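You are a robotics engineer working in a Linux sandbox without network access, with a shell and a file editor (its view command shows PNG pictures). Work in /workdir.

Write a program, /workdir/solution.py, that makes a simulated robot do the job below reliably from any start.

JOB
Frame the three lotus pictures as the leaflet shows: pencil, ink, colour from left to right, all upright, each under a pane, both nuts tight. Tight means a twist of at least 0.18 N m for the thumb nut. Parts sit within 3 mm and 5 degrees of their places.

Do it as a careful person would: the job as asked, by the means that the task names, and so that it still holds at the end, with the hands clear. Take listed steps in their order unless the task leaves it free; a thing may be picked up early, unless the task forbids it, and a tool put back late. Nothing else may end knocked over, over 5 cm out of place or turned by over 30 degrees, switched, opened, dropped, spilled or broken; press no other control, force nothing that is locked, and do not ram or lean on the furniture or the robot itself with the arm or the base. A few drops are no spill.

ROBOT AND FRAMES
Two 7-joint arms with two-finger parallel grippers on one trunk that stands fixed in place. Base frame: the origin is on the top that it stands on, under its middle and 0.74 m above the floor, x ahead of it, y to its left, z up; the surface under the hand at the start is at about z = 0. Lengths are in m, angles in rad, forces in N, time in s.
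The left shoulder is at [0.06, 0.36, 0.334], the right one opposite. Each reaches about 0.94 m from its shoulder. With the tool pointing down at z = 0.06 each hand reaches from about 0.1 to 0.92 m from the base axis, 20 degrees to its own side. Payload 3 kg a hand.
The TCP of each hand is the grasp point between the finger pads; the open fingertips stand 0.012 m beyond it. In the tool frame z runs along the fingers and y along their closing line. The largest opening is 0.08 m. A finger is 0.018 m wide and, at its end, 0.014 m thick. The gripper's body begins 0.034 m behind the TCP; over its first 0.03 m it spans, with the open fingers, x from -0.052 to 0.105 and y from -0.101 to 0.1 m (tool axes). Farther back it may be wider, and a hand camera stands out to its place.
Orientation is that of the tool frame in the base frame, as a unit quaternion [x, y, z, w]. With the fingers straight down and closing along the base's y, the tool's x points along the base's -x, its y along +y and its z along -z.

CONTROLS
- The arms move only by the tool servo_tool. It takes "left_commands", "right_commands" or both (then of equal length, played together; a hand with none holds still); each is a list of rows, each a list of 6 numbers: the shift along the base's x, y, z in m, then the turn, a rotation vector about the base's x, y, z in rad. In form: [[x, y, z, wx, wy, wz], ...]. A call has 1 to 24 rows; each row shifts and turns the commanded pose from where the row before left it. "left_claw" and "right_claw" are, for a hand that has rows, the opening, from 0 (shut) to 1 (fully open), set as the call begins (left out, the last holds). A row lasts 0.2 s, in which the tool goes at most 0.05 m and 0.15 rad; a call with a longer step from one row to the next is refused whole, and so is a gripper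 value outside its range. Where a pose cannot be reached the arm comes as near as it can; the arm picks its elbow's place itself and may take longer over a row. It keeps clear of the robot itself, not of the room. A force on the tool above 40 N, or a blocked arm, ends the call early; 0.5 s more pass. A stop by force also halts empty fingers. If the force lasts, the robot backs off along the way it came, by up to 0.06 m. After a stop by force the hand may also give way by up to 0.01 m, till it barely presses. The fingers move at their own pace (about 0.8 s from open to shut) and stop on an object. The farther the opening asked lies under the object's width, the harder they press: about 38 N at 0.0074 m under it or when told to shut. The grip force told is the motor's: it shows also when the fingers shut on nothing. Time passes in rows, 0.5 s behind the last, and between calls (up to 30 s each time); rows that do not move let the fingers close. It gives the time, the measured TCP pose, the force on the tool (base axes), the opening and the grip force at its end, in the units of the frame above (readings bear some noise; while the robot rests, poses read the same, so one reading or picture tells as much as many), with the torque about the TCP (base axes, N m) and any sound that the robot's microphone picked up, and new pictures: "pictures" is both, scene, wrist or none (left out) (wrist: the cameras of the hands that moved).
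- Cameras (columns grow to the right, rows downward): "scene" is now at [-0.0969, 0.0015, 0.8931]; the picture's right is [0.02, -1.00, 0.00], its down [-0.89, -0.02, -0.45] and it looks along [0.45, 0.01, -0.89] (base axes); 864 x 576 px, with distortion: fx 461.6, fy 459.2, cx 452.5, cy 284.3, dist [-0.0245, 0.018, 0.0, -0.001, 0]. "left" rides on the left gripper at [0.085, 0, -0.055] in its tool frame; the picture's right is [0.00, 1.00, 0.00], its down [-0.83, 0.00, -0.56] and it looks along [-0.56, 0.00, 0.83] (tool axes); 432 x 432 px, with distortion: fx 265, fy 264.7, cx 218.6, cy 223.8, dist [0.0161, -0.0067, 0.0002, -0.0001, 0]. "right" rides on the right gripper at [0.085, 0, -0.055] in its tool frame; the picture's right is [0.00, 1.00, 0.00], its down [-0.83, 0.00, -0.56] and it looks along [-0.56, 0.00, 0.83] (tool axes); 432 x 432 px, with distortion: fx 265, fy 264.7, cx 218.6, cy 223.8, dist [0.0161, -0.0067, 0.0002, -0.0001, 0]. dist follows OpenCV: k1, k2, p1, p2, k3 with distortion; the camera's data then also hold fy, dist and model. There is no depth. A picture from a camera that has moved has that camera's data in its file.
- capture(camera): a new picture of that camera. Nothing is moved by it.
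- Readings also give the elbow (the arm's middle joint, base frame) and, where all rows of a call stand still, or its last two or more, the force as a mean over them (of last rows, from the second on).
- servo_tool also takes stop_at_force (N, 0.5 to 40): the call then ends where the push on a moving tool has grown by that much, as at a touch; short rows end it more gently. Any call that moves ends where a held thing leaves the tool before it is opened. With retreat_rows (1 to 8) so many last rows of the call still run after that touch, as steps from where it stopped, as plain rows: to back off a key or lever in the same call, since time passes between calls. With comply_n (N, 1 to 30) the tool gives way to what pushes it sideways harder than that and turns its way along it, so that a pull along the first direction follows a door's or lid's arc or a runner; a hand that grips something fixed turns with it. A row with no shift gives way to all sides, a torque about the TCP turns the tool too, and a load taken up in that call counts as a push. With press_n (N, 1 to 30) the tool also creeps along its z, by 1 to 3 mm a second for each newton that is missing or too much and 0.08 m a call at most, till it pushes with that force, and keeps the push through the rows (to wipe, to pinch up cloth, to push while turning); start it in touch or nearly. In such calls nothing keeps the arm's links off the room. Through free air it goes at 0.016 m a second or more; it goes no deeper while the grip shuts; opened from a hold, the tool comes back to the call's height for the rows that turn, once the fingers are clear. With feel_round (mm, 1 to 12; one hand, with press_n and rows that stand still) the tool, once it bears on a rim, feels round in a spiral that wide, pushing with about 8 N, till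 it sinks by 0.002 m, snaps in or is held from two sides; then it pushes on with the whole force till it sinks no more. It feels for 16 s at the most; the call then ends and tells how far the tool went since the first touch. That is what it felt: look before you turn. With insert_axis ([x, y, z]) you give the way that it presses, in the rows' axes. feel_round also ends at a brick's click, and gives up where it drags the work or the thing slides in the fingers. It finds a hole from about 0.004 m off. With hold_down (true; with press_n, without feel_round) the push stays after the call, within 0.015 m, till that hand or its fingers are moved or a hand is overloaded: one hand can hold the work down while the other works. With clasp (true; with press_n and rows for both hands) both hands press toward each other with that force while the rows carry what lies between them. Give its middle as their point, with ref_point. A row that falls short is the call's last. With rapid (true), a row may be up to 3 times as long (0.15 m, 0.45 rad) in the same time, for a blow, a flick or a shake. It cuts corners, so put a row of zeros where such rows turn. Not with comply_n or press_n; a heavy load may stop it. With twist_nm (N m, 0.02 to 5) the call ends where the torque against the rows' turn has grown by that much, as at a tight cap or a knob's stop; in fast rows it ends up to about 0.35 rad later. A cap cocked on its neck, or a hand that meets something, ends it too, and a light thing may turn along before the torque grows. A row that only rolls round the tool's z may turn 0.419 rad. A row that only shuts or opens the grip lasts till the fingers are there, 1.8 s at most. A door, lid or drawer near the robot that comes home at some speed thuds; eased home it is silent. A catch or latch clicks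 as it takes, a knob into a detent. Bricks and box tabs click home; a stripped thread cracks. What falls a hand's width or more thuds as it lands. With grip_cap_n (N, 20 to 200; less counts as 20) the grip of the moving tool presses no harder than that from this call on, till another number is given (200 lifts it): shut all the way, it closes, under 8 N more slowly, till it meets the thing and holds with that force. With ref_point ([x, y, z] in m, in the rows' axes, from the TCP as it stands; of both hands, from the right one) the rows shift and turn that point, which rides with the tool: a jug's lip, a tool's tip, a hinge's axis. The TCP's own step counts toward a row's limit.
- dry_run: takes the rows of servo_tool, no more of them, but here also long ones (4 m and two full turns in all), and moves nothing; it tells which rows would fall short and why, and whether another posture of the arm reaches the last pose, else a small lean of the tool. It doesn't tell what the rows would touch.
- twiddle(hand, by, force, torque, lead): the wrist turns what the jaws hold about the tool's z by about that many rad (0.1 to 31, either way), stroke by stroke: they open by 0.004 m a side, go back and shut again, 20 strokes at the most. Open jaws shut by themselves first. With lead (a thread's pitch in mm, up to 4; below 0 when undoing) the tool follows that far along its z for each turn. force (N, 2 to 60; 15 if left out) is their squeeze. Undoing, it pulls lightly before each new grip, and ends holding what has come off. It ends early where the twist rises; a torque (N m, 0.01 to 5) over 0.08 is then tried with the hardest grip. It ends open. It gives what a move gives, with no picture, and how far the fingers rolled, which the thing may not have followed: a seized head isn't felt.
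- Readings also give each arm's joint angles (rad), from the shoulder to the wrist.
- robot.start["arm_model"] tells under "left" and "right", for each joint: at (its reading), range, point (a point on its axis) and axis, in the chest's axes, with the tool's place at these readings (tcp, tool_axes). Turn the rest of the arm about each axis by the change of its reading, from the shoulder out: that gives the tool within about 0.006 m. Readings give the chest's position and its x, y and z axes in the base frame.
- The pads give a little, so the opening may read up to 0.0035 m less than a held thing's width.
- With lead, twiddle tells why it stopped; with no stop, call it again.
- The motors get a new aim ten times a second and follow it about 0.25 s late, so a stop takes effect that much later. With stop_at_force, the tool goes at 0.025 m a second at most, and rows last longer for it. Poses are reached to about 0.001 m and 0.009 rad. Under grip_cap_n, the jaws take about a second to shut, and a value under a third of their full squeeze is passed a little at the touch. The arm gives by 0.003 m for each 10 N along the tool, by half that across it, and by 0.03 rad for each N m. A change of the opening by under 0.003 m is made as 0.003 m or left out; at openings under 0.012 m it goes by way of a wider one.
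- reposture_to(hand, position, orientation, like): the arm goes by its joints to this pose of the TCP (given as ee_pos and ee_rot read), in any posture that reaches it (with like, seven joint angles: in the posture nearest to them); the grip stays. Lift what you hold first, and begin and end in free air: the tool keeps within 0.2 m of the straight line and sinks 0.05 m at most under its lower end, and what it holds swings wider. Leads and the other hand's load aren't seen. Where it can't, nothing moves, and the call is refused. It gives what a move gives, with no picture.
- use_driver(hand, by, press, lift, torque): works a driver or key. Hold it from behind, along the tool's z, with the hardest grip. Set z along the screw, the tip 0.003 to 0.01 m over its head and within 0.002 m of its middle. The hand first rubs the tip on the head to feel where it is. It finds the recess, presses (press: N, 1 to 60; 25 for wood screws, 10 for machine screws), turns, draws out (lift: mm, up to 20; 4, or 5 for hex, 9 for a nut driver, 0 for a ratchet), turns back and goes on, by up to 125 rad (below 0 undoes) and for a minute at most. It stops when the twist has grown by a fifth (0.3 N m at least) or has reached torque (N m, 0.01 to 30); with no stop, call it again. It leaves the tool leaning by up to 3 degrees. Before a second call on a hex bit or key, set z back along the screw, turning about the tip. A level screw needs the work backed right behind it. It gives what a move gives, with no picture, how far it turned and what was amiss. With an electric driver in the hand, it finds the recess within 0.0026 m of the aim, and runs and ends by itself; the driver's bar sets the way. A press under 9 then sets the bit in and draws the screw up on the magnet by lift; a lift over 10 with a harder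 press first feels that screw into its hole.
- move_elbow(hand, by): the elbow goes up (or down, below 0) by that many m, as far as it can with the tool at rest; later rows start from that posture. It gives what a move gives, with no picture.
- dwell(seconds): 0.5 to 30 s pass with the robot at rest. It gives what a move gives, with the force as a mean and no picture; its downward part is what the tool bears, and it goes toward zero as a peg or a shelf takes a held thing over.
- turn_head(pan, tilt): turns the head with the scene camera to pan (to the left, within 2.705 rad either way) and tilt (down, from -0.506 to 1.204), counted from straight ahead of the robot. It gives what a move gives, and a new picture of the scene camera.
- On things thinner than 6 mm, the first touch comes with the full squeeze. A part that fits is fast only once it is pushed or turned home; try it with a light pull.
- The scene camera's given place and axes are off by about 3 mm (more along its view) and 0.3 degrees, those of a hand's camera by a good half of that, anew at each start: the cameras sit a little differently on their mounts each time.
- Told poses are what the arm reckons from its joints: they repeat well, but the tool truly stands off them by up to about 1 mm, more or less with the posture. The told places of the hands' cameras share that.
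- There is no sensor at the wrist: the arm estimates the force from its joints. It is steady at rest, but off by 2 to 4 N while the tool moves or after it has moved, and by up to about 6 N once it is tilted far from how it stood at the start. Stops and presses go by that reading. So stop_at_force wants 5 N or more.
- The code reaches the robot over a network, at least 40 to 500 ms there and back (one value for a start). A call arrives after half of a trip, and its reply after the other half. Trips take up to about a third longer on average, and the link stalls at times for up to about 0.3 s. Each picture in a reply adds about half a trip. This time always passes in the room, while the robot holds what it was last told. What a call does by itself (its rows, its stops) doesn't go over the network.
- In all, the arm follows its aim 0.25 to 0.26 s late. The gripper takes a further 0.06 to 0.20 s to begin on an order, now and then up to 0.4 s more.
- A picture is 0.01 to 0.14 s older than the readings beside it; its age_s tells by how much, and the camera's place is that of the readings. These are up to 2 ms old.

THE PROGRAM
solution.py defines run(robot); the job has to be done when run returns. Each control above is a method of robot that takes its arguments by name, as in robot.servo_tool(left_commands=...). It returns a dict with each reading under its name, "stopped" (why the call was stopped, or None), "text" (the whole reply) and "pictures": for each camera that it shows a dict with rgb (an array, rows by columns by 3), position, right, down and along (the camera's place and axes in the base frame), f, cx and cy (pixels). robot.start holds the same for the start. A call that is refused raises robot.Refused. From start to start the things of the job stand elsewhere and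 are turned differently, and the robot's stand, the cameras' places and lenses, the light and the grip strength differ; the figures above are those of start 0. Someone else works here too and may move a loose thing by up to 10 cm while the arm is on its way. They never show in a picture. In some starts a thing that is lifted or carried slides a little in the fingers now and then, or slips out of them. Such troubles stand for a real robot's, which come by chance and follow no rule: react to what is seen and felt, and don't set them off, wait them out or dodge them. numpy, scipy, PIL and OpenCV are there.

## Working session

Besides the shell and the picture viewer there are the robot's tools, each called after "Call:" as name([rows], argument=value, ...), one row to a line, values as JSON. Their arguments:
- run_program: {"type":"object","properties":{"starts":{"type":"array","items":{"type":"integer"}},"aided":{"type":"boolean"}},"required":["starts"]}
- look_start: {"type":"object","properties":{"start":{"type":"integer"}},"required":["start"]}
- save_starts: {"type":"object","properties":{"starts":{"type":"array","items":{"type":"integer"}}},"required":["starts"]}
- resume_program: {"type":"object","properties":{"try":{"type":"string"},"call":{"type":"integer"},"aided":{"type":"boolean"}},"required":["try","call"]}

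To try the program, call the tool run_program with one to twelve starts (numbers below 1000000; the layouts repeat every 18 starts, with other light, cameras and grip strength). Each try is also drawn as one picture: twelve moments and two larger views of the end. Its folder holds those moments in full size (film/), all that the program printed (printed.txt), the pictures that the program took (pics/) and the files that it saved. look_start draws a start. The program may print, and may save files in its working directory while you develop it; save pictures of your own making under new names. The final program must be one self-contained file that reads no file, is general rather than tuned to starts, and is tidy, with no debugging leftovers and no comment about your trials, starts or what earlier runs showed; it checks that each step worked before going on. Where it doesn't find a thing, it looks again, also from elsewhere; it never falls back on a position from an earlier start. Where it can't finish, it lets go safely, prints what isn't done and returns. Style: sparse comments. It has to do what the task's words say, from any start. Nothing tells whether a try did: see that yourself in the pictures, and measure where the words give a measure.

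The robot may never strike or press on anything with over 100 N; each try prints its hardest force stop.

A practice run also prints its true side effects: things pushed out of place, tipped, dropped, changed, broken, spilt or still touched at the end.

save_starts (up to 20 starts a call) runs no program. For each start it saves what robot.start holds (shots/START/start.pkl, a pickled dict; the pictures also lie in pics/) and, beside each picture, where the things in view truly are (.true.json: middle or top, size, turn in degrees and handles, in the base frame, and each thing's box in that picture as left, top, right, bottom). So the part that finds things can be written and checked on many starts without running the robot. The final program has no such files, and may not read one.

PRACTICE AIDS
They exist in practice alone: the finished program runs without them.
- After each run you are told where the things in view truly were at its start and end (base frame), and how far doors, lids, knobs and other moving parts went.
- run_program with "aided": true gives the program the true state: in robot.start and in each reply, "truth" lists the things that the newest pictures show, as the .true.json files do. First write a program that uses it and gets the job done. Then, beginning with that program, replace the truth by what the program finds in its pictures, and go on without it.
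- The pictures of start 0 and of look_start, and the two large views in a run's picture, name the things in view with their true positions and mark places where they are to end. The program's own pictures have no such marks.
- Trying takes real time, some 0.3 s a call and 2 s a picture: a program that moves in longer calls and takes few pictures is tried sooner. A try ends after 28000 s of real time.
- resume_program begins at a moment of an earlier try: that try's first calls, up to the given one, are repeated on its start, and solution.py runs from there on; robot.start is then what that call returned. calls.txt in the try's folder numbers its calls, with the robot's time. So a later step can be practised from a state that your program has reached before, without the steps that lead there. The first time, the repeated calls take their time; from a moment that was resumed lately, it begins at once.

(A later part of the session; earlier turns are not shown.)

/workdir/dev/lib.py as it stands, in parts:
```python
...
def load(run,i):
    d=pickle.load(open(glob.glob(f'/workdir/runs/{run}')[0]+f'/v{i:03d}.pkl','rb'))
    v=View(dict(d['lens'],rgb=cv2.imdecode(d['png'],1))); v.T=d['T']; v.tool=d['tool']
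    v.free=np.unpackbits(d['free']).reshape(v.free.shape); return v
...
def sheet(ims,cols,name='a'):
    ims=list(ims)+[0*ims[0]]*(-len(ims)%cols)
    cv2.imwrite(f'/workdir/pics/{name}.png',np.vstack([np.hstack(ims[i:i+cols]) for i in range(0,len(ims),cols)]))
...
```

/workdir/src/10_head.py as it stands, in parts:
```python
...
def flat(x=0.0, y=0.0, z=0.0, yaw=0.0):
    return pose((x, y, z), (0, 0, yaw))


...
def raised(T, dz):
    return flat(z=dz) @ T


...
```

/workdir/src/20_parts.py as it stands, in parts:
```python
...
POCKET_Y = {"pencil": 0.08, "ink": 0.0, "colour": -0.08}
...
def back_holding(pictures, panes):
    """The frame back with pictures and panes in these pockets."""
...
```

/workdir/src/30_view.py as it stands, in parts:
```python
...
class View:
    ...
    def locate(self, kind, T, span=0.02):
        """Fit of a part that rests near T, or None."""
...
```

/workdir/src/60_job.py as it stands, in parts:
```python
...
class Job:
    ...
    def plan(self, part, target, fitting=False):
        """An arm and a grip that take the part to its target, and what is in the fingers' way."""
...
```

```bash
cd /workdir && cat src/50_bench.py
```

```text
# ---------------------------------------------------------------- where things are

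LEAST_SCORE = {"board": 0.25, "back": 0.5, "front": 0.5, "picture": 0.7, "pane": 0.6, "nut": 0.65}
LOOKOUTS = [(0.02, -0.3), (0.02, 0.3), (0.06, 0), (-0.14, 0), (0.02, -0.5), (0.16, -0.36), (0.16, 0.36)]


def footprint(kind, margin=0.0):
    """Points all over a part's underside."""
    hx, hy = np.array(kind.half) + margin
    return grid(np.linspace(-hx, hx, int(hx / 0.0025) + 2), np.linspace(-hy, hy, int(hy / 0.0025) + 2), [-kind.thick])


def pane_in(tint):
    """The pane-shaped patch with the most tint in a plan of millimetre cells, as (mean tint, pose)."""
    patches = []
    for degrees in np.arange(-90, 90, 1.5):
        shape = cv2.warpAffine(np.pad(np.ones((79, 55), np.float32), ((11, 11), (23, 23))),
                               cv2.getRotationMatrix2D((50, 50), degrees, 1), (101, 101))
        _, mean, _, (j, i) = cv2.minMaxLoc(cv2.filter2D(tint, -1, shape / shape.sum(), borderType=cv2.BORDER_CONSTANT))
        patches.append((mean, (i - tint.shape[0] // 2) / 1000, (j - tint.shape[1] // 2) / 1000, 0, np.radians(degrees)))
    mean, *place = max(patches)
    return mean, flat(*place)


class Bench:
    """Keeps track of the parts."""

    def __init__(self, link, arms):
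        self.link, self.arms = link, arms
        self.scene_shift = np.zeros(2)
        self.board = self.back = self.front = None
        self.loose, self.mistaken, self.lookouts = [], [], []
        self.pictures, self.panes, self.closed, self.nuts = [], [], False, []
        self.watcher = self.hue_before = None

    @property
    def frame(self):
        return self.front if self.closed else self.back

    @property
    def frame_top(self):
        return BACK.top + self.closed * FRONT.thick

    @property
    def leaflet(self):
        """A wedge behind the board that takes in the standing leaflet."""
        return Part(LEAFLET, self.board.T @ pose((0.17, 0, -BOARD_TOP), (0, -1, 0)) @ flat(0.15))

    def others(self, part):
        nuts = [Part(NUT, self.front.T @ flat(0, y, NUT.thick)) for y in self.nuts]
        back = Part(BACK, raised(self.front.T, -FRONT.thick)) if self.closed else self.back
        return [p for p in (self.board, self.leaflet, back, self.front, *nuts, *self.loose) if p is not part]

    def depth(self, part, points, margin):
        return np.max([other.depth(points, margin) for other in self.others(part)], 0)

    def settle(self, part):
        """Lowers the part's pose onto whatever lies under it."""
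        T, points = level(part.T, 0), footprint(part.kind, -0.0045) * [1, 1, 0]
        ground = self.depth(part, apply(T, points), 0.001)
        along_x, along_y, z = linprog([0, 0, 1], -points - [0, 0, 1], -ground, bounds=(-0.5, 0.5)).x
        part.T = T @ pose((0, 0, z), (np.arctan(along_y), -np.arctan(along_x), 0)) @ flat(z=part.kind.thick)

    def arms_for(self, T):
        return sorted(self.arms, key=lambda arm: -arm.sign * (T[1, 3] - self.board.T[1, 3] + 0.05))

    def engage(self, arm):
        """Gives the board over to one arm."""
        for other in self.arms:
            if other is not arm:
                other.park()
        if not arm.calibrated:
            self.calibrate(arm)
        return arm

    def survey(self):
        """Finds the parts in a picture of the scene camera."""
        for arm in self.arms:
            arm.park()
        view = View(self.link("capture", camera="scene")["pictures"]["scene"])
        view.T = flat(*self.scene_shift) @ view.T
        DEV.keep(view)  # DEV

        def find(kind, span, turn=np.pi):
            score, T = view.search(kind, flat(0.33, 0, kind.top), span, turn)[0]
            DEV.log("  scene", kind.name, "%.2f (%d %d %d)" % (score, *T[:2, 3] * 1e3, np.degrees(yaw_of(T))))  # DEV
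            if score < LEAST_SCORE[kind.name]:
                raise Missing(f"the {kind.name} is not in sight")
            return Part(kind, T)

        self.board, self.front = find(BOARD, (0.12, 0.2), 0.25), find(FRONT, (0.22, 0.3))
        if self.closed:
            self.front.T = level(self.front.T, self.frame_top)
        elif not self.back or not self.back.covers(self.front.T, 0.04):
            self.back = find(back_holding(self.pictures, self.panes), (0.22, 0.3))
        self.loose, self.lookouts = [], list(LOOKOUTS)
        for kind in (PICTURE, NUT, PANE):
            for part in self.new_parts(view, kind, self.board.T @ flat(-0.03), (0.25, 0.54), self.mistaken):
                self.loose.append(part)

    def new_parts(self, view, kind, around, span, mistaken=()):
        """The parts of a kind in a view that are not yet accounted for."""
        laid = [Part(PICTURE, self.frame.T @ flat(y=POCKET_Y[name]), name) for name in self.pictures]
        for score, T in view.search(kind, level(around, kind.top), span, count=14 if kind is PANE else 6):
            if score < LEAST_SCORE[kind.name] or not view.plausible(kind, T) or self.leaflet.depth(T[None, :3, 3]) > 0:
                continue
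            name, T = view.read_picture(T) if kind is PICTURE else ("", T)
            parts = [*self.others(None), *laid, *mistaken]
            known = [p.T for p in parts if p.kind is kind and p.name == name]
            known += [p.T @ flat(*SUN) for p in parts if kind is NUT and p.name == "colour"]
            *there, here, beside = view.project([K[:3, 3] for K in known + [T, T @ flat(0.015)]])
            if all(norm(pixel - here) > norm(beside - here) for pixel in there):
                DEV.log("  found", name or kind.name, "%.2f (%d %d %d)" % (score, *T[:2, 3] * 1e3, np.degrees(yaw_of(T))))  # DEV
                yield Part(kind, T, name)

    def find(self, kind, needed, name=""):
        """The loose part of this kind that is nearest to the frame; looks round while some are missing."""
        def known():
            return [part for part in self.loose if part.kind is kind and part.name == name]

        if kind is PANE and len(known()) < needed and not any(self.back.covers(p.T, 0.05) for p in known()):
            pane = Part(PANE, self.back.T)
            self.loose += [pane] * self.spot_pane(pane)
        while len(known()) < needed and self.lookouts:
            T = self.board.T @ flat(*self.lookouts.pop(0))
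            arm = self.engage(self.arms_for(T)[0])
            T[1, 3] = min(T[1, 3], self.arms[0].shoulder[1])
            arm.travel(arm.eye_on(T, 0.3))
            view = arm.look()
            self.loose += [part for part in self.new_parts(view, kind, T, (0.2, 0.22)) if view.locate(kind, part.T)]
        if not known():
            raise Missing(f"no {name or 'loose'} {kind.name} is in sight")
        return min(known(), key=lambda part: apart(part.T, self.frame.T))

    def sight(self, arm, part, eye, span=0.02):
        """Updates the part's pose from a picture that the hand takes at eye."""
        arm.travel(eye)
        view = arm.look()
        fit = view.locate(part.kind, part.T, span)
        if not fit:
            raise Missing(f"the {part.kind.name} is not where it was")
        DEV.log("  sight", arm.side, part.kind.name, six(fit.T) * 1e3, "moved", between(part.T, fit.T) * 1e3, "%.2f" % fit.support)  # DEV
        part.T = fit.T
        return view, fit

    def hue_of_back(self, arm):
        view, _ = self.sight(arm, self.back, arm.eye_on(self.back.T @ flat(0.04), 0.26))
        colours, seen = view.plan(raised(self.back.T, -PANE.thick), 0.15, 0.22, 0.001)
        return np.where(seen, colours @ np.float32(GREEN), np.nan)

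    def watch_back(self, arm):
        """Notes how the back looks before a pane comes near it."""
        self.watcher, self.hue_before = arm, self.hue_of_back(arm)

    def spot_pane(self, pane):
        """Finds a pane on the back by the tint that it has added there."""
        if not self.watcher:
            return False
        before, now = self.hue_before, self.hue_of_back(self.engage(self.watcher))
        paper = np.nanmedian(before[130:170, 200:240])
        change = np.nan_to_num((now - before) * np.sign(paper + PANE_TINT - before))
        tint, place = pane_in(np.clip(cv2.medianBlur(np.float32(change), 5) / PANE_TINT_ON_PAPER, -1, 1))
        DEV.log("  tint %.3f" % tint, six(place) * 1e3)  # DEV
        DEV.picture(change * 800 + 80)  # DEV
        if tint < 0.5:
            return False
        pane.T = self.back.T @ place
        self.settle(pane)
        return True

    def inspect(self, arm, part):
        """Takes a close look at a part and at its neighbours."""
        if part.kind is PANE and self.back.covers(part.T, 0.05) and self.spot_pane(part):
            return
        try:
            view, _ = self.sight(self.engage(arm), part, arm.eye_on(pose(part.T[:3, 3]), 0.19), 0.035)
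        except Missing:
            self.mistaken.append(part)
            raise
        if part.kind is PICTURE:
            part.name, part.T = view.read_picture(part.T)
        for other in (*self.loose, self.frame):
            if other is not part and part.kind is not FRONT and other.covers(part.T, 0.06):
                other.T = (view.locate(other.kind, other.T, 0.01) or other).T

    def calibrate(self, arm):
        """Finds how the hand's camera sits on its mount, from several views of the frame."""
        frame = self.frame
        surveyed, (x, y, z) = frame.T, frame.T[:3, 3]
        shots = [self.sight(arm, frame, arm.eye_on(flat(max(x, 0.24), y, z, arm.sign * yaw), distance, lean))
                 for distance, yaw, lean in ((0.22, 0, LEAN), (0.19, -1.2, LEAN), (0.17, -2.1, 0),
                                             (0.17, -0.8, 0), (0.17, 0.4, 0), (0.16, 0, LEAN))]
        height_spread = 0.0001 if tilt_of(frame.T) < 0.02 else 0.01

        def misfit(x):
            errors = [x[:3] / 0.003, x[3:6] / 0.005, [(x[8] - z) / height_spread]]
            for view, fit in shots:
                view.T = view.told @ from_six(x[:6])
                errors.append(view.misfit(from_six(x[6:]), fit.marks) * 0.3)
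            return np.concatenate(errors)

        best = least_squares(misfit, np.r_[np.zeros(6), six(frame.T)], x_scale=0.001)
        DEV.log("calibrate", arm.side, best.x * 1e3, "res %.2f" % (best.fun.std() / 0.3))  # DEV
        if best.fun.std() > 0.3:
            raise Missing("the frame moved while it was looked at")
        arm.mount_error, arm.calibrated, frame.T = from_six(best.x[:6]), True, from_six(best.x[6:])
        if not self.scene_shift.any():
            self.scene_shift = np.clip(between(surveyed, frame.T)[:2], -0.012, 0.012)
            for part in (self.board, self.front, *self.loose):
                part.T = flat(*self.scene_shift) @ part.T

    def rests_for(self, part):
        """Free places on the board to set a part down, the best first."""
        kind, steps = part.kind, np.arange(-10, 11) * 0.01
        shifts = sorted(grid(steps, steps, [0]), key=norm)
        if kind.half == SHEET_HALF:
            spots = sorted((self.board.T @ flat(*rest) for rest in SHEET_RESTS), key=partial(apart, part.T))
        else:
            spots = [self.board.T @ flat(BACK_REST if part is self.back else FRONT_REST) @ pose(s) for s in shifts]
        for spot in spots:
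            spot = level(spot, kind.top)
            if self.board.covers(spot, -0.06) and self.depth(part, apply(spot, footprint(kind)), 0.006).max() < 0.001:
                yield spot
```

```bash
cd /workdir && cat src/60_job.py
```

```text
# ---------------------------------------------------------------- the job

TWIST, LEAST_TWIST = 0.28, 0.22
LOWEST_CARRY = 0.026
RETRY_SHIFTS = 0.0007 * np.array([(0, 0), (0, 0), (-1, 0), (1, 0), (0, -1), (0, 1)])
MOST_SETBACKS, MOST_MOVES = 15, 70


@dataclass
class Grip:
    hand: np.ndarray  # the tool's pose in the part's frame
    width: float
    opening: float
    force: float


def grips(kind, fitting):
    """Ways to hold a part, best first; fewer of them serve for fitting it than for moving it."""
    if kind.half == SHEET_HALF:
        return [Grip(hand_at(x, 0, z - kind.thick, yaw, lean), 0.055, opening, 20)
                for x in ((-0.001,) if fitting else (-0.001, 0.01, -0.012, 0.02, -0.022))
                for yaw in (0, np.pi) for lean in (LEAN, 0.6, 0.7, 0.25, 0)[:3 if fitting else 5]
                for z in (-0.0001, 0.0007) for opening in (0.064, 0.061)]
    if kind is FRONT:
        return [Grip(hand_at(0.012, y, -0.008, yaw, lean), 0.033, 0.046, 200)
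                for yaw in (0, np.pi) for lean in (0.3, 0) for y in (0.04, -0.04)]
    if kind is NUT:
        return [Grip(hand_at(-TIP[0] * (1 - 1.5 * lean), 0, z, yaw, lean), 0.025, 0.036, 30)
                for z in ((-0.0108,) if fitting else (-0.0108, -0.006, -0.0025))
                for lean in ((0,) if fitting else (0, 0.3, 0.6))
                for yaw in sorted(np.arange(-11, 13) * np.pi / 12, key=abs)]
    return [Grip(hand_at(0.034, y, -0.006, yaw, 0), 0.0234, 0.036, 200) for yaw in (0, np.pi) for y in (0.04, -0.04)]


def sits_at(part, target, below=0.0015):
    """Whether the part lies in its place, or as much below it as is allowed."""
    corners = grid([-1, 1], [-1, 1], [0]) * [*part.kind.half, 0] * (part.kind is not NUT)
    off = apply(part.T, corners) - apply(target, corners)
    DEV.log("  off", part.kind.name, abs(off[:, :2]).max() * 1e3, off[:, 2] * 1e3) if abs(off).max() < 0.02 else 0  # DEV
    beside, above = {"front": (0.015, 0.0015), "nut": (0.004, 0.003)}.get(part.kind.name, (0.004, 0.002))
    return abs(off[:, :2]).max() < beside and -below < off[:, 2].mean() and off[:, 2].max() < above


class Job:
    def __init__(self, robot):
        self.link = Link(robot)
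        self.arms = [Arm(self.link, "left"), Arm(self.link, "right")]
        self.bench = Bench(self.link, self.arms)
        self.room_made = False

    def arms_for(self, part):
        """The arms, the handier one first."""
        return sorted(self.bench.arms_for(part.T), key=lambda arm: apart(arm.aim, part.T) > 0.05)

    def plan(self, part, target, fitting=False):
        """An arm and a grip that take the part to its target, and what is in the fingers' way."""
        options, others = [], self.bench.others(part)
        choice = sorted(grips(part.kind, fitting), key=lambda g: part.kind is NUT and
                        int(tilt_of(part.T @ g.hand @ DOWN) / 0.35))
        for arm in self.arms_for(part):
            for grip in choice:
                if not arm.reaches(part.T @ grip.hand, target @ grip.hand):
                    continue
                hand = np.vstack([hand_points(grip.opening), hand_points(grip.width)])
                points = np.vstack([apply(T @ grip.hand, hand) for T in (part.T, target)[:1 if fitting else 2]])
                depths = [other.depth(points, 0.0015).max() for other in others]
                if max(depths) < 0:
                    return arm, grip, None
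                options.append((max(depths), arm, grip, others[np.argmax(depths)]))
        DEV.log("  tight", part.kind.name, *[(round(o[0], 4), o[3].kind.name) for o in sorted(options, key=lambda o: o[0])[:1]])  # DEV
        return min(options, key=lambda option: option[0], default=[None] * 4)[1:]

    def reach_for(self, arm, part, grip):
        """Lowers the open fingers round a part."""
        over = raised(part.T @ grip.hand, 0.04)
        if part.kind is PANE and self.bench.back.covers(part.T, 0.05):
            arm.travel(over)
        else:
            self.bench.sight(arm, part, over, 0.006)
        goal = part.T @ grip.hand
        arm.go(raised(goal, 0.025), opening=grip.opening, grip_cap_n=grip.force, step=0.01, rest=1)
        if not arm.touch(goal) and arm.tool[2, 3] - goal[2, 3] > 0.0005:
            arm.touch(moved(arm.aim, between(arm.tool, goal)))
        DEV.log("  at grip", between(goal, arm.tool) * 1e3, six(grip.hand @ DOWN)[[0, 2, 4, 5]] * 1e3, arm.read("joint angles"))  # DEV
        if arm.tool[2, 3] - goal[2, 3] > max(0.002, 0.3 * min(part.kind.thick, 0.012)):
            raise Missing(f"something is in the way of the {part.kind.name}")

    def pick(self, arm, part, grip):
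        self.reach_for(arm, part, grip)
        width = arm.set_opening(grip.width - 0.009, grip.force)
        DEV.log("  shut", width, arm.read("grip_force"))  # DEV
        if abs(width - grip.width + 0.0007) > 0.003:
            raise Missing(f"the grip missed the {part.kind.name}")
        arm.load, arm.grip, arm.hold = part, grip, inv(arm.tool) @ part.T
        DEV.lifted(arm)  # DEV
        arm.go(raised(arm.aim, 0.01), step=0.005)

    def carry(self, arm, *goals):
        """Takes the load from goal to goal, just above whatever it passes."""
        load, path = arm.load, [arm.aim]
        points = np.vstack([apply(arm.hold, footprint(load.kind)), hand_points(arm.grip.width)])
        for goal in goals:
            path += arm.way(path[-1], goal @ inv(arm.hold), 0.018)[1:]
        lifts = [max(self.bench.depth(load, there, 0.01).max() + 0.008, LOWEST_CARRY - there[:, 2].min(), 0)
                 for there in (apply(T, points) for T in path)]
        heights = maximum_filter1d([T[2, 3] + lift for T, lift in zip(path, lifts)], 3)
        arm.go(*[raised(T, z - T[2, 3]) for T, z in zip(path, heights)], step=0.025, rest=1)

    def check_hold(self, arm):
        """Measures how the load sits in the fingers, and blanks it out of the view that is returned."""
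        view, kind = arm.look(), arm.load.kind
        spread = [0.005, 0.005, 0.002, 1e-4, 1e-4, 1e-4] if kind is NUT else [0.005, 0.002, 0.002, 0.02, 0.1, 0.02]
        fits = [view.fit(kind, view.tool @ arm.hold, spread, reaches) for reaches in ((4, 2, 2), (20, 12, 7, 4, 2, 2))]
        fit = max(fits, key=lambda f: f.support)
        DEV.log("  hold", six(inv(view.tool @ arm.hold) @ fit.T) * 1e3, ["%.2f" % f.support for f in fits], len(fit.marks[0]))  # DEV
        if fit.support < 0.6:
            raise Setback(f"the {kind.name} is not seen in the hand")
        arm.hold = inv(view.tool) @ fit.T
        view.hide(apply(fit.T, [*footprint(kind, 0.003), *footprint(kind, 0.003) * [1, 1, 0]]))
        return view

    def release(self, arm):
        arm.load.T, arm.load = arm.tool @ arm.hold, None
        arm.set_opening(arm.grip.width + 0.005, arm.grip.force)
        arm.go(raised(arm.aim, 0.012), step=0.004)

    def set_down(self, arm, spot):
        self.carry(arm, raised(spot, 0.015))
        arm.touch(raised(spot @ inv(arm.hold), -0.01))
        self.release(arm)

    def put_aside(self, part):
        DEV.log("ASIDE", part.kind.name)  # DEV
        self.bench.inspect(self.arms_for(part)[0], part)
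        for spot in islice(self.bench.rests_for(part), 6):
            arm, grip, _ = self.plan(part, spot)
            if arm:
                self.pick(self.bench.engage(arm), part, grip)
                return self.set_down(arm, spot)
        raise Missing(f"the {part.kind.name} cannot be moved")

    def insert(self, arm, seat, depth):
        """Lowers the load by depth into its seat on the frame, and lets go of it there."""
        frame, kind = self.bench.frame, arm.load.kind
        aside, slack = flat(0.035 if kind is NUT else 0.093), min(0.4 * depth, 0.002)
        ends = [(0, s * STUD_Y, 0) if kind is FRONT else (*(s * np.array(kind.half)), 0) for s in (1, -1)]
        x, y, _ = apply(inv(frame.T), arm.load.T[:3, 3])
        round_stud = [frame.T @ flat(0.06, np.sign(y) * 0.19)] * int(kind.half == SHEET_HALF and x < 0.06 and abs(y) > 0.1)
        for attempt, shift in enumerate(RETRY_SHIFTS):
            self.carry(arm, *round_stud * (not attempt), level(frame.T) @ seat @ aside)
            fit = self.check_hold(arm).fit(frame.kind, level(frame.T, self.bench.frame_top), RESTING, (10, 6, 4, 2, 2))
            if fit.support < 0.5:
                raise Missing("the frame is not where it was")
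            DEV.log("  frame again", between(frame.T @ seat, fit.T @ seat) * 1e3, "%.2f" % fit.support, len(fit.marks[0]))  # DEV
            frame.T = fit.T
            goal = level(frame.T, self.bench.frame_top) @ seat @ flat(*shift) @ inv(arm.hold)
            goal = DEV.spoil(goal, kind, attempt)  # DEV
            self.carry(arm, raised(goal @ arm.hold, depth + 0.0075))
            arm.line_up(raised(goal, depth + 0.0015), apply(arm.hold, ends), 0.0003)
            arm.bear_down(depth + 0.0055)
            DEV.log("  seated", kind.name, between(goal, arm.tool) * 1e3)  # DEV
            if kind is NUT and arm.tool[2, 3] - goal[2, 3] > 0.003:
                arm.move(rest=4, press_n=6, feel_round=3)
            if arm.tool[2, 3] - goal[2, 3] < slack:
                return self.release(arm)
            arm.go(raised(arm.aim, depth + 0.005), step=0.006)
        raise Setback(f"the {kind.name} does not go in")

    def is_seated(self, part, seat, **allowance):
        self.bench.inspect(self.arms_for(part)[0], part)
        return sits_at(part, self.bench.frame.T @ seat, **allowance)

    def bring(self, part, seat, depth):
        """Takes a part to its seat, or first does what that needs."""
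        bench = self.bench
        target = bench.frame.T @ seat
        arm, grip, blocker = self.plan(part, target, fitting=True)
        DEV.log("BRING", part.kind.name, part.name, arm and arm.side)  # DEV
        movable = bench.loose + [bench.front] * (not bench.closed)
        if blocker in movable and blocker.T[2, 3] > part.T[2, 3]:
            return self.put_aside(blocker)
        hides_back = part is bench.front and bench.back.covers(part.T, 0.05)
        if blocker or not arm or hides_back or part.kind is NUT and tilt_of(part.T) > 0.2:
            return self.put_aside(part)
        bench.engage(arm)
        if part.kind is PANE and not bench.back.covers(part.T, 0.05):
            bench.watch_back(arm)
        self.pick(arm, part, grip)
        self.insert(arm, seat, depth)

    def make_room(self):
        """Lays the back and the front square on their own fields of the board."""
        bench = self.bench
        for arm in reversed(self.arms):
            if not arm.calibrated:
                bench.engage(arm)
        for part in (bench.back, bench.front):
            rest = next(bench.rests_for(part), part.T)
            if apart(rest, part.T) > 0.02 or abs(yaw_of(inv(rest) @ part.T)) > 0.1:
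                self.put_aside(part)
                return bench.inspect(self.arms_for(part)[0], part)
        self.room_made = True

    def note_laid(self, part, laid, name):
        bench = self.bench
        DEV.log("LAID", name, part.kind.name)  # DEV
        laid.append(name)
        bench.loose.remove(part)
        bench.back.kind = back_holding(bench.pictures, bench.panes)

    def lay_picture(self, name):
        picture, seat = self.bench.find(PICTURE, 1, name), flat(0, POCKET_Y[name], -PANE.thick)
        seated = self.is_seated(picture, seat)
        if picture.name != name:
            raise Missing(f"that is not the {name} picture")
        if seated:
            return self.note_laid(picture, self.bench.pictures, name)
        self.bring(picture, seat, POCKET_DEPTH)

    def lies_flush(self, pane):
        """Feels whether both ends of a pane are down in the pocket."""
        ends = [level(pane.T, self.bench.back.T[2, 3]) @ hand_at(x) for x in (0.03, -0.03)]
        arm = self.bench.engage(max(self.arms_for(pane), key=lambda arm: arm.reaches(*ends)))
        arm.travel(raised(ends[0], 0.02), opening=0.03)
        for end in ends:
            arm.go(raised(end, 0.008), step=0.02)
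            arm.bear_down(0.013)
            proud = arm.tool[2, 3] - end[2, 3]
            DEV.log("  proud %.2f" % (proud * 1e3))  # DEV
            arm.go(raised(end, 0.012))
            if proud > 0.0014:
                return False
        return True

    def lay_pane(self):
        bench = self.bench
        pane = bench.find(PANE, len(POCKET_Y) - len(bench.panes))
        name = min((name for name in POCKET_Y if name not in bench.panes),
                   key=lambda name: min(apart(pane.T, bench.back.T @ flat(y=POCKET_Y[name])), 0.04))
        seat = flat(y=POCKET_Y[name])
        if self.is_seated(pane, seat) and self.lies_flush(pane):
            return self.note_laid(pane, bench.panes, name)
        self.bring(pane, seat, PANE.thick)

    def close(self):
        front, seat = self.bench.front, flat(z=FRONT.thick)
        self.bench.closed = self.is_seated(front, seat)
        if not self.bench.closed:
            self.bring(front, seat, STUD_LENGTH)

    def tighten(self, nut):
        """Runs a nut down its stud; tells whether the twist rose to a tight one."""
        nut.T = level(nut.T)
        arm, grip, _ = self.plan(nut, nut.T, fitting=True)
        if not arm:
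            raise Missing("the stud is out of reach")
        self.reach_for(self.bench.engage(arm), nut, replace(grip, force=200))
        for by, torque in ((31, TWIST), (14, TWIST), (3, LEAST_TWIST)):
            stopped = self.link("twiddle", hand=arm.side, by=by, torque=torque, lead=THREAD_PITCH_MM)["stopped"]
            if stopped:
                break
        arm.aim = arm.tool
        arm.go(raised(arm.aim, 0.03), step=0.01)
        return "twist" in (stopped or "")

    def fasten(self):
        bench = self.bench
        nut = bench.find(NUT, 2 - len(bench.nuts))
        seats = {y: flat(0, y, NUT.thick + THREAD_LENGTH) for y in (STUD_Y, -STUD_Y) if y not in bench.nuts}
        y = min(seats, key=lambda y: (not self.plan(nut, bench.front.T @ seats[y], True)[0],
                                      apart(nut.T, bench.front.T @ seats[y])))
        if not self.is_seated(nut, seats[y], below=0.01):
            return self.bring(nut, seats[y], STUD_LENGTH - FRONT.thick - THREAD_LENGTH)
        if not self.tighten(nut) or not self.is_seated(nut, flat(0, y, NUT.thick), below=0.01):
            raise Setback("the nut is not tight yet")
        DEV.log("TIGHT", y)  # DEV
        bench.loose.remove(nut)
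        bench.nuts.append(y)

    def steps_left(self):
        bench = self.bench
        return ([("frame back", self.make_room)] * (not self.room_made)
                + [(f"{name} picture", partial(self.lay_picture, name)) for name in POCKET_Y if name not in bench.pictures]
                + [("pane", self.lay_pane)] * (len(POCKET_Y) - len(bench.panes))
                + [("frame front", self.close)] * (not bench.closed)
                + [("thumb nut", self.fasten)] * (2 - len(bench.nuts)))

    def let_go(self, arm):
        """Sets down what the hand still holds, notes where a lost load fell, and lifts the hand clear."""
        if arm.holds():
            with suppress(Setback, StopIteration):
                self.set_down(arm, next(T for T in self.bench.rests_for(arm.load) if arm.reaches(T @ inv(arm.hold))))
        if arm.holds():
            arm.touch(raised(arm.aim, -0.07))
        if arm.load:
            arm.load.T = arm.tool @ arm.hold
            self.bench.settle(arm.load)
            DEV.log("  fell", six(arm.load.T) * 1e3)  # DEV
            arm.load = None
        arm.set_opening(arm.read("width") + 0.005)
        arm.move(arm.unfolded(at_least(arm.aim, TRAVEL_HEIGHT)), step=0.01)

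    def run(self):
        for arm in self.arms:
            arm.move(raised(arm.aim, 0.04))
        setbacks, surveyed = 0, False
        for _ in range(MOST_MOVES):
            if not self.steps_left() or setbacks > MOST_SETBACKS:
                break
            try:
                if not surveyed:
                    self.bench.survey()
                    surveyed = True
                self.steps_left()[0][1]()
            except Setback as setback:
                print(f"Setback: {setback}")
                DEV.log("SETBACK", setback)  # DEV
                setbacks, surveyed = setbacks + 1, surveyed and not isinstance(setback, Missing)
                for arm in self.arms:
                    self.let_go(arm)
        for arm in self.arms:
            with suppress(Setback):
                arm.park()
        left = [name for name, _ in self.steps_left()]
        print("Not done: " + ", ".join(left) if left else "The pictures are framed.")


def run(robot):
    DEV.robot(robot)  # DEV
    Job(robot).run()
```

```bash
cd /workdir && cat dev/lib.py dev/ed.py dev/lg.sh dev/x_spoil.py dev/show.py && ls runs && grep -n "tint\|LAID" runs/01[4-6]*/log.txt | cut -c1-150 | head -40
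```

```text
import glob, json, pickle, time
exec('\n\n'.join(open(f).read() for f in sorted(glob.glob('/workdir/src/[0-9]*.py'))))
np.set_printoptions(precision=2, suppress=True, linewidth=200)
NAMES = {'frame back': BACK, 'frame front': FRONT, 'pencil picture': PICTURE, 'ink picture': PICTURE, 'colour picture': PICTURE, 'acrylic pane': PANE, 'thumb nut': NUT, 'framing board': BOARD}
def draw(v,k,f,r=45,sc=5,edges=None,img=None):
    c=v.project(f.T[:3,3]).round().astype(int)
    im=cv2.copyMakeBorder((v.rgb if img is None else img).clip(0,255).astype(np.uint8),*[r+300]*4,0)[c[1]+300:c[1]+300+2*r,c[0]+300:c[0]+300+2*r]
    im=cv2.resize(im,None,fx=sc,fy=sc,interpolation=cv2.INTER_CUBIC)
    for P,col in ((v.project(apply(f.T,(k.edges if edges is None else edges)[:,:3])),(255,0,0)),(f.marks[1],(0,255,255))):
        for p in P: cv2.circle(im,tuple(((p-c+r+.5)*sc-.5).round().astype(int)),1,col,-1)
    return im[::-1,::-1,::-1]
def load(run,i):
    d=pickle.load(open(glob.glob(f'/workdir/runs/{run}')[0]+f'/v{i:03d}.pkl','rb'))
    v=View(dict(d['lens'],rgb=cv2.imdecode(d['png'],1))); v.T=d['T']; v.tool=d['tool']
    v.free=np.unpackbits(d['free']).reshape(v.free.shape); return v
def full(v,*fits,sc=2,img=None):
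    im=cv2.resize((v.rgb if img is None else img).clip(0,255).astype(np.uint8),None,fx=sc,fy=sc,interpolation=cv2.INTER_CUBIC)
    for k,f in fits:
        for P,col in ((v.project(apply(f.T,k.edges[:,:3])),(255,0,0)),(f.marks[1],(0,255,255))):
            for p in P: cv2.circle(im,tuple(((p+.5)*sc-.5).round().astype(int)),1,col,-1)
    return im[::-1,::-1,::-1]
def sheet(ims,cols,name='a'):
    ims=list(ims)+[0*ims[0]]*(-len(ims)%cols)
    cv2.imwrite(f'/workdir/pics/{name}.png',np.vstack([np.hstack(ims[i:i+cols]) for i in range(0,len(ims),cols)]))
DEV.log=lambda *a:print(*a)
def sub(f,a,b):
    f='/workdir/src/'+{'dev':'05_dev','head':'10_head','parts':'20_parts','view':'30_view','arm':'40_arm','bench':'50_bench','job':'60_job'}[f]+'.py'
    s=open(f).read()
    if isinstance(a,tuple):
        assert s.count(a[0])==1,(f,a,s.count(a[0])); i=s.index(a[0]); j=s.index(a[1],i) if a[1] else len(s); s=s[:i]+b+s[j:]
    else:
        assert s.count(a)==1,(f,a,s.count(a)); s=s.replace(a,b)
    open(f,'w').write(s)
#!/bin/bash
# lg.sh RUN from-regex n
grep -v "hop\|reposture\|servo_tool.*changed by as\|stops so far" /workdir/runs/$1/log.txt | sed -n "/$2/,\$p" | head -${3:-40} | sed 's/  */ /g; s/\([0-9]\.[0-9]\)[0-9]\+/\1/g' | cut -c1-${4:-130}
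DEV.SPOIL={'pane':0.0016,'picture':0.0016}
from lib import *
import sys
sheet([full(load(sys.argv[1],int(i)),sc=float(sys.argv[3])) for i in sys.argv[4:]],int(sys.argv[2]))
002_start2
003_start7
004_start12
004_start14
005_start12
005_start14
006_start2
006_start7
007_start2
008_start2
009_start2
010_start2
011_start2
012_start0
012_start1
012_start12
012_start3
012_start6
012_start9
013_start2
013_start6
014_start2
015_start2
016_start2
016_start6
runs/015_start2/log.txt:50:[70 v17 106s] LAID pencil picture
runs/015_start2/log.txt:68:[98 v21 146s] LAID ink picture
runs/015_start2/log.txt:84:[122 v25 180s] LAID colour picture
runs/015_start2/log.txt:104:[157 v30 233s]   tint 0.044 [-3. 77.  0.  0.  0.  0.]
runs/015_start2/log.txt:118:[173 v33 258s]   tint 0.045 [-2. 77.  0.  0.  0.  0.]
runs/015_start2/log.txt:184:[298 v49 446s]   tint 0.006 [   48.      77.       0.       0.       0.   -1335.18]
runs/015_start2/log.txt:238:[384 v58 581s]   tint 0.007 [ -31.     61.      0.      0.      0.   1544.62]
runs/015_start2/log.txt:296:[474 v67 721s]   tint 0.010 [   79.     47.      0.      0.      0.  -1570.8]
runs/015_start2/log.txt:352:[560 v76 857s]   tint 0.007 [-14.    53.     0.     0.     0.    52.36]
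runs/015_start2/log.txt:407:[645 v85 990s]   tint 0.005 [ 21.    83.     0.     0.     0.   -52.36]
runs/015_start2/log.txt:461:[727 v94 1120s]   tint 0.008 [-48.    93.     0.     0.     0.   811.58]
runs/015_start2/log.txt:514:[808 v103 1250s]   tint 0.010 [  81.     45.      0.      0.      0.   1544.62]
runs/015_start2/log.txt:567:[888 v112 1378s]   tint 0.006 [   82.     52.      0.      0.      0.  -1570.8]
runs/015_start2/log.txt:617:[962 v121 1500s]   tint 0.006 [   83.     22.      0.      0.      0.  -1570.8]
runs/015_start2/log.txt:674:[1050 v130 1637s]   tint 0.006 [   82.     -24.       0.       0.       0.   -1544.62]
runs/015_start2/log.txt:733:[1142 v139 1781s]   tint 0.005 [ -69.     42.      0.      0.      0.   1466.08]
runs/015_start2/log.txt:788:[1227 v148 1918s]   tint 0.005 [ 86.    21.     0.     0.     0.   104.72]
runs/015_start2/log.txt:845:[1315 v157 2056s]   tint 0.007 [ 107.     64.      0.      0.      0.   1492.26]
runs/015_start2/log.txt:902:[1403 v166 2196s]   tint 0.006 [-55.   -27.     0.     0.     0.   994.84]
runs/016_start2/log.txt:57:[78 v18 118s] LAID pencil picture
runs/016_start2/log.txt:83:[114 v23 170s] LAID ink picture
runs/016_start2/log.txt:113:[158 v28 233s] LAID colour picture
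runs/016_start2/log.txt:139:[196 v33 286s]   tint 0.988 [ 0. 82.  0.  0.  0.  0.]
runs/016_start2/log.txt:159:[215 v35 322s]   tint 0.986 [ 0. 82.  0.  0.  0.  0.]
runs/016_start2/log.txt:163:[219 v36 327s]   tint 0.987 [ 0. 82.  0.  0.  0.  0.]
runs/016_start2/log.txt:183:[238 v38 364s]   tint 0.983 [ 0. 82.  0.  0.  0.  0.]
runs/016_start2/log.txt:187:[242 v39 368s]   tint 0.981 [ 0. 82.  0.  0.  0.  0.]
runs/016_start2/log.txt:207:[261 v41 405s]   tint 0.982 [ 0. 82.  0.  0.  0.  0.]
runs/016_start2/log.txt:211:[265 v42 410s]   tint 0.982 [ 0. 82.  0.  0.  0.  0.]
runs/016_start2/log.txt:231:[284 v44 447s]   tint 0.981 [ 1. 81.  0.  0.  0.  0.]
runs/016_start2/log.txt:235:[288 v45 451s]   tint 0.980 [ 0. 81.  0.  0.  0.  0.]
runs/016_start2/log.txt:243:[300 v45 471s] LAID pencil pane
runs/016_start2/log.txt:267:[334 v50 520s]   tint 0.986 [0. 0. 0. 0. 0. 0.]
runs/016_start2/log.txt:275:[346 v50 541s] LAID ink pane
runs/016_start2/log.txt:298:[377 v55 589s]   tint 0.480 [ -38.    -71.      0.      0.      0.   -863.94]
runs/016_start2/log.txt:313:[393 v58 615s]   tint 0.424 [ -38.    -71.      0.      0.      0.   -811.58]
runs/016_start2/log.txt:345:[442 v67 680s]   tint 0.407 [ -9.   -77.     0.     0.     0.   157.08]
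runs/016_start2/log.txt:389:[503 v78 766s]   tint 0.420 [ -9.   -76.     0.     0.     0.   157.08]
runs/016_start2/log.txt:421:[552 v87 834s]   tint 0.428 [ -26.   -69.     0.     0.     0.  1439.9]
runs/016_start2/log.txt:453:[601 v96 898s]   tint 0.421 [ -38.    -71.      0.      0.      0.   -837.76]
```

```bash
cd /workdir && grep -n "tint\|sight.*back" runs/016_start6/log.txt | sed 's/  */ /g'| cut -c1-110 | head -30;  grep -n "sight.*back" runs/016_start2/log.txt | sed 's/  */ /g'| cut -c1-110 | sed -n 13,32p
```

```text
15:[13 v2 22s] sight right back [270.81 -69.33 24.13 5.18 3.74 2.18] moved [-1.19 2.67 -2.87 5.18 3.74 2.18] 0
17:[17 v3 26s] sight right back [269.43 -68.99 24.43 -0.31 3.59 1.7 ] moved [-1.39 0.35 0.3 -5.5 -0.15 -0.48] 
18:[19 v4 28s] sight right back [268.55 -68.82 26.15 -0.13 -0.64 -0.97] moved [-0.88 0.17 1.72 0.18 -4.23 -2.6
19:[21 v5 32s] sight right back [271.09 -67.74 24.97 -0.2 7.67 1.7 ] moved [ 2.54 1.07 -1.18 -0.06 8.3 2.68] 1
20:[23 v6 35s] sight right back [271.45 -70.04 26.32 -0.35 0.59 -3.39] moved [ 0.36 -2.3 1.36 -0.16 -7.07 -5.0
21:[25 v7 38s] sight right back [270.9 -69.25 24.33 1.82 2.64 1.69] moved [-0.56 0.79 -2. 2.17 2.04 5.08] 0.98
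25:[32 v8 47s] sight left back [272.03 -69.53 27.54 -0.04 -0.11 2.83] moved [ 2.08 0.55 0.53 -1.28 -1.87 1.2 ]
27:[36 v9 51s] sight left back [271.52 -70.99 27.61 0.03 -0.08 2.65] moved [-0.5 -1.46 0.08 0.07 0.03 -0.18] 0
28:[38 v10 54s] sight left back [270.07 -70.96 27.77 -0.14 0.53 -0.23] moved [-1.45 0.03 0.15 -0.17 0.61 -2.87
29:[40 v11 58s] sight left back [272.18 -71.11 27.36 -0.49 -0.37 -2.2 ] moved [ 2.11 -0.15 -0.41 -0.36 -0.9 -1
30:[42 v12 61s] sight left back [272.01 -69.28 27.61 -0.24 -0.52 -3.91] moved [-0.17 1.83 0.25 0.25 -0.15 -1.7
31:[44 v13 64s] sight left back [272.06 -69.08 27.74 0.18 -0.14 2.49] moved [0.05 0.2 0.13 0.42 0.37 6.4 ] 1.0
115:[154 v31 222s] sight right back [271.93 -70.39 27.07 0.09 0. 7.63] moved [ 0.17 -0.32 -0.11 -0.19 -0.03 0.
128:[176 v34 257s] sight right back [270.15 -70.95 27.04 0.17 -0.02 15.36] moved [-1.93 -0.37 -0.07 0.08 -0.07
129:[176 v34 257s] tint 0.887 [ 0. 82. 0. 0. 0. 0.]
145:[195 v36 293s] sight right back [270.35 -43.73 27.05 0.09 -0. 13.09] moved [ 4.35 0.27 0.05 0.1 -0. -11.52
146:[195 v36 293s] tint 0.890 [ 1. 82. 0. 0. 0. 0.]
148:[199 v37 298s] sight right back [270.29 -43.99 27.12 0.12 0. 12.7 ] moved [-0.06 -0.25 0.07 0.03 0. -0.4 ]
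149:[199 v37 298s] tint 0.887 [ 1. 82. 0. 0. 0. 0.]
165:[218 v39 335s] sight right back [270.3 -22.1 27.07 0.14 -0.01 9.24] moved [ 4.3 -0.1 0.07 0.14 -0.01 -15.3
166:[218 v39 335s] tint 0.891 [ 1. 82. 0. 0. 0. 0.]
168:[222 v40 339s] sight right back [270.43 -21.85 27.04 0.09 -0.03 10.17] moved [ 0.13 0.25 -0.03 -0.05 -0.02
169:[222 v40 339s] tint 0.892 [ 1. 82. 0. 0. 0. 0.]
185:[241 v42 379s] sight right back [270.45 0.17 27.03 0.1 -0.02 -8.87] moved [ 4.45 0.17 0.03 0.1 -0.02 15.75
186:[241 v42 379s] tint 0.891 [-1. 82. 0. 0. 0. 0.]
188:[245 v43 383s] sight right back [270.17 0.37 27.04 0.18 -0.01 -9.36] moved [-0.28 0.2 0.01 0.08 0. -0.49] 
189:[245 v43 383s] tint 0.877 [-1. 82. 0. 0. 0. 0.]
205:[264 v45 422s] sight right back [270.67 17.65 27.05 0.06 -0. -18.2 ] moved [ 4.67 -0.35 0.05 0.06 -0. 6.41
206:[264 v45 422s] tint 0.877 [-1. 83. 0. 0. 0. 0.]
208:[268 v46 426s] sight right back [270.57 17.38 26.95 0.1 -0.01 -18.26] moved [-0.1 -0.27 -0.1 0.04 -0.01 -0
122:[169 v30 246s] sight right back [259.84 39.04 27.07 0.07 -0.04 -21.06] moved [-0.19 -0.57 0.03 -0.11 -0.03
138:[196 v33 286s] sight right back [259.66 39.16 27.06 0.07 -0.05 -21.42] moved [-0.23 -0.16 -0.05 -0.04 -0.0
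158:[215 v35 322s] sight right back [260.45 65.58 27. 0.02 -0.02 -24.45] moved [ 2.45 -0.42 0. 0.02 -0.02 0.16
162:[219 v36 327s] sight right back [260.27 65.62 27.01 0.01 -0.04 -23.8 ] moved [-0.18 0.03 0.01 -0.01 -0.02 
182:[238 v38 364s] sight right back [262.38 88.99 27.05 0.12 -0.02 -21.34] moved [ 2.38 -1.01 0.05 0.12 -0.02 
186:[242 v39 368s] sight right back [262.8 88.93 26.99 0.13 -0.02 -21.53] moved [ 0.42 -0.05 -0.06 0.01 0.01 -
206:[261 v41 405s] sight right back [263.34 113.1 27.08 0.01 -0.02 -31.84] moved [ 3.34 -0.9 0.08 0.01 -0.02 1
210:[265 v42 410s] sight right back [263.57 113.1 27.01 0.05 -0.03 -32.27] moved [ 0.23 -0. -0.07 0.04 -0.01 -
230:[284 v44 447s] sight right back [264.56 137.25 27.04 0.07 -0. -42.69] moved [ 2.56 -0.75 0.04 0.07 -0. 6.5
234:[288 v45 451s] sight right back [264.67 137.32 26.99 0.05 -0.04 -42.88] moved [ 0.11 0.06 -0.06 -0.03 -0.0
252:[311 v47 486s] sight right back [264.73 137.39 27.03 0.1 -0.03 -42.69] moved [0.06 0.07 0.04 0.05 0.01 0.2
266:[334 v50 520s] sight right back [264.82 137.33 27.04 0.12 -0.02 -43.41] moved [-0.43 -0.17 0. 0.16 -0.05 -
284:[357 v52 554s] sight right back [264.86 137.34 27.01 0.15 -0.03 -43.2 ] moved [ 0.04 0.01 -0.03 0.03 -0.01
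297:[377 v55 589s] sight right back [265.66 135.99 27.06 0.05 -0.03 -40.06] moved [ 0.62 -1.54 0.14 -0.14 -0.0
312:[393 v58 615s] sight right back [265.64 136.26 27.05 -0.02 -0.01 -39.43] moved [ 3.64 -1.74 0.05 -0.02 -0.
344:[442 v67 680s] sight right back [265.51 136.36 26.98 0.12 -0.04 -39.62] moved [ 3.51 0.36 -0.02 0.12 -0.05
388:[503 v78 766s] sight right back [265.55 136.21 27. 0.25 -0.04 -40.07] moved [ 3.55 0.21 0. 0.25 -0.05 9.16
420:[552 v87 834s] sight right back [265.67 136.18 27.1 2.33 -10.82 -39.94] moved [ 3.67 -1.82 0.1 2.07 -10.87
452:[601 v96 898s] sight right back [265.51 136.46 27.02 0.02 -0.03 -39.55] moved [ 3.51 -1.54 0.02 0.02 -0.03
484:[650 v105 964s] sight right back [265.68 136.19 27.03 0.2 -0.03 -39.95] moved [ 3.68 0.19 0.03 0.2 -0.03 9
```

```bash
cd /workdir/dev && cat > t3.py <<'E'
from lib import *
def pl(run,i,x,y,yaw):
    v=load(run,i); f=v.locate(back_holding(POCKET_Y,()),flat(x,y,.027,yaw))
    c,s=v.plan(raised(f.T,-.003),.15,.22,.001); return np.where(s[...,None],c,np.nan)
P=[(pl('016_start2',30,.26,.039,-.02),pl('016_start2',33,.26,.039,-.02),80),(pl('016_start2',47,.265,.137,-.04),pl('016_start2',50,.265,.137,-.04),0),(pl('016_start2',52,.265,.137,-.04),pl('016_start2',55,.265,.136,-.04),-80),(pl('016_start6',31,.272,-.07,0),pl('016_start6',34,.27,-.07,.01),80)]
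pickle.dump(P,open('/tmp/P.pkl','wb'))
ims=[]
for b,n,y in P:
    drift=np.nanmedian(n-b,(0,1)); n=n-drift
    paper=np.nanmedian(b[130:170,200:240],(0,1))
    w=np.s_[115:185,220+y-22:220+y+22]
    print('drift',drift*100,'paper',np.exp(paper),'chg',np.median((n-b)[w],(0,1))*100, 'pencil paper',np.exp(np.nanmedian(b[130:170,280:320],(0,1))))
    if y==-80:
        B,N=np.exp(cv2.blur(b,(5,5))[w]).reshape(-1,3),np.exp(cv2.blur(n,(5,5))[w]).reshape(-1,3)
        for k in range(3): a=np.polyfit(B[:,k],N[:,k],1); print(a,a[1]/(1-a[0]))
    ims.append(np.clip(np.nan_to_num(n-b)*600+128,0,255).astype(np.uint8)[::-1,::-1,::-1])
sheet(ims,2)
E
python t3.py
```

```text
drift [ 0.02 -0.02 -0.08] paper [228.28 212.01 193.43] chg [-9.66 -5.41 -6.58] pencil paper [229.   211.78 192.56]
drift [-3.22 -3.22 -3.24] paper [238.39 220.95 201.03] chg [-10.17  -6.03  -7.24] pencil paper [217.44 210.1  188.62]
drift [-2.76 -2.75 -2.76] paper [212.   204.64 184.83] chg [-6.29 -3.28 -6.23] pencil paper [214.88 207.66 186.31]
[ 0.76 31.57] 130.97032375259144
[ 0.81 27.5 ] 145.0574779944026
[ 0.78 29.85] 134.94751689809613
drift [5.36 5.39 5.25] paper [247.55 239.53 220.76] chg [-7.33 -3.96 -5.75] pencil paper [259.06 252.04 235.21]
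```

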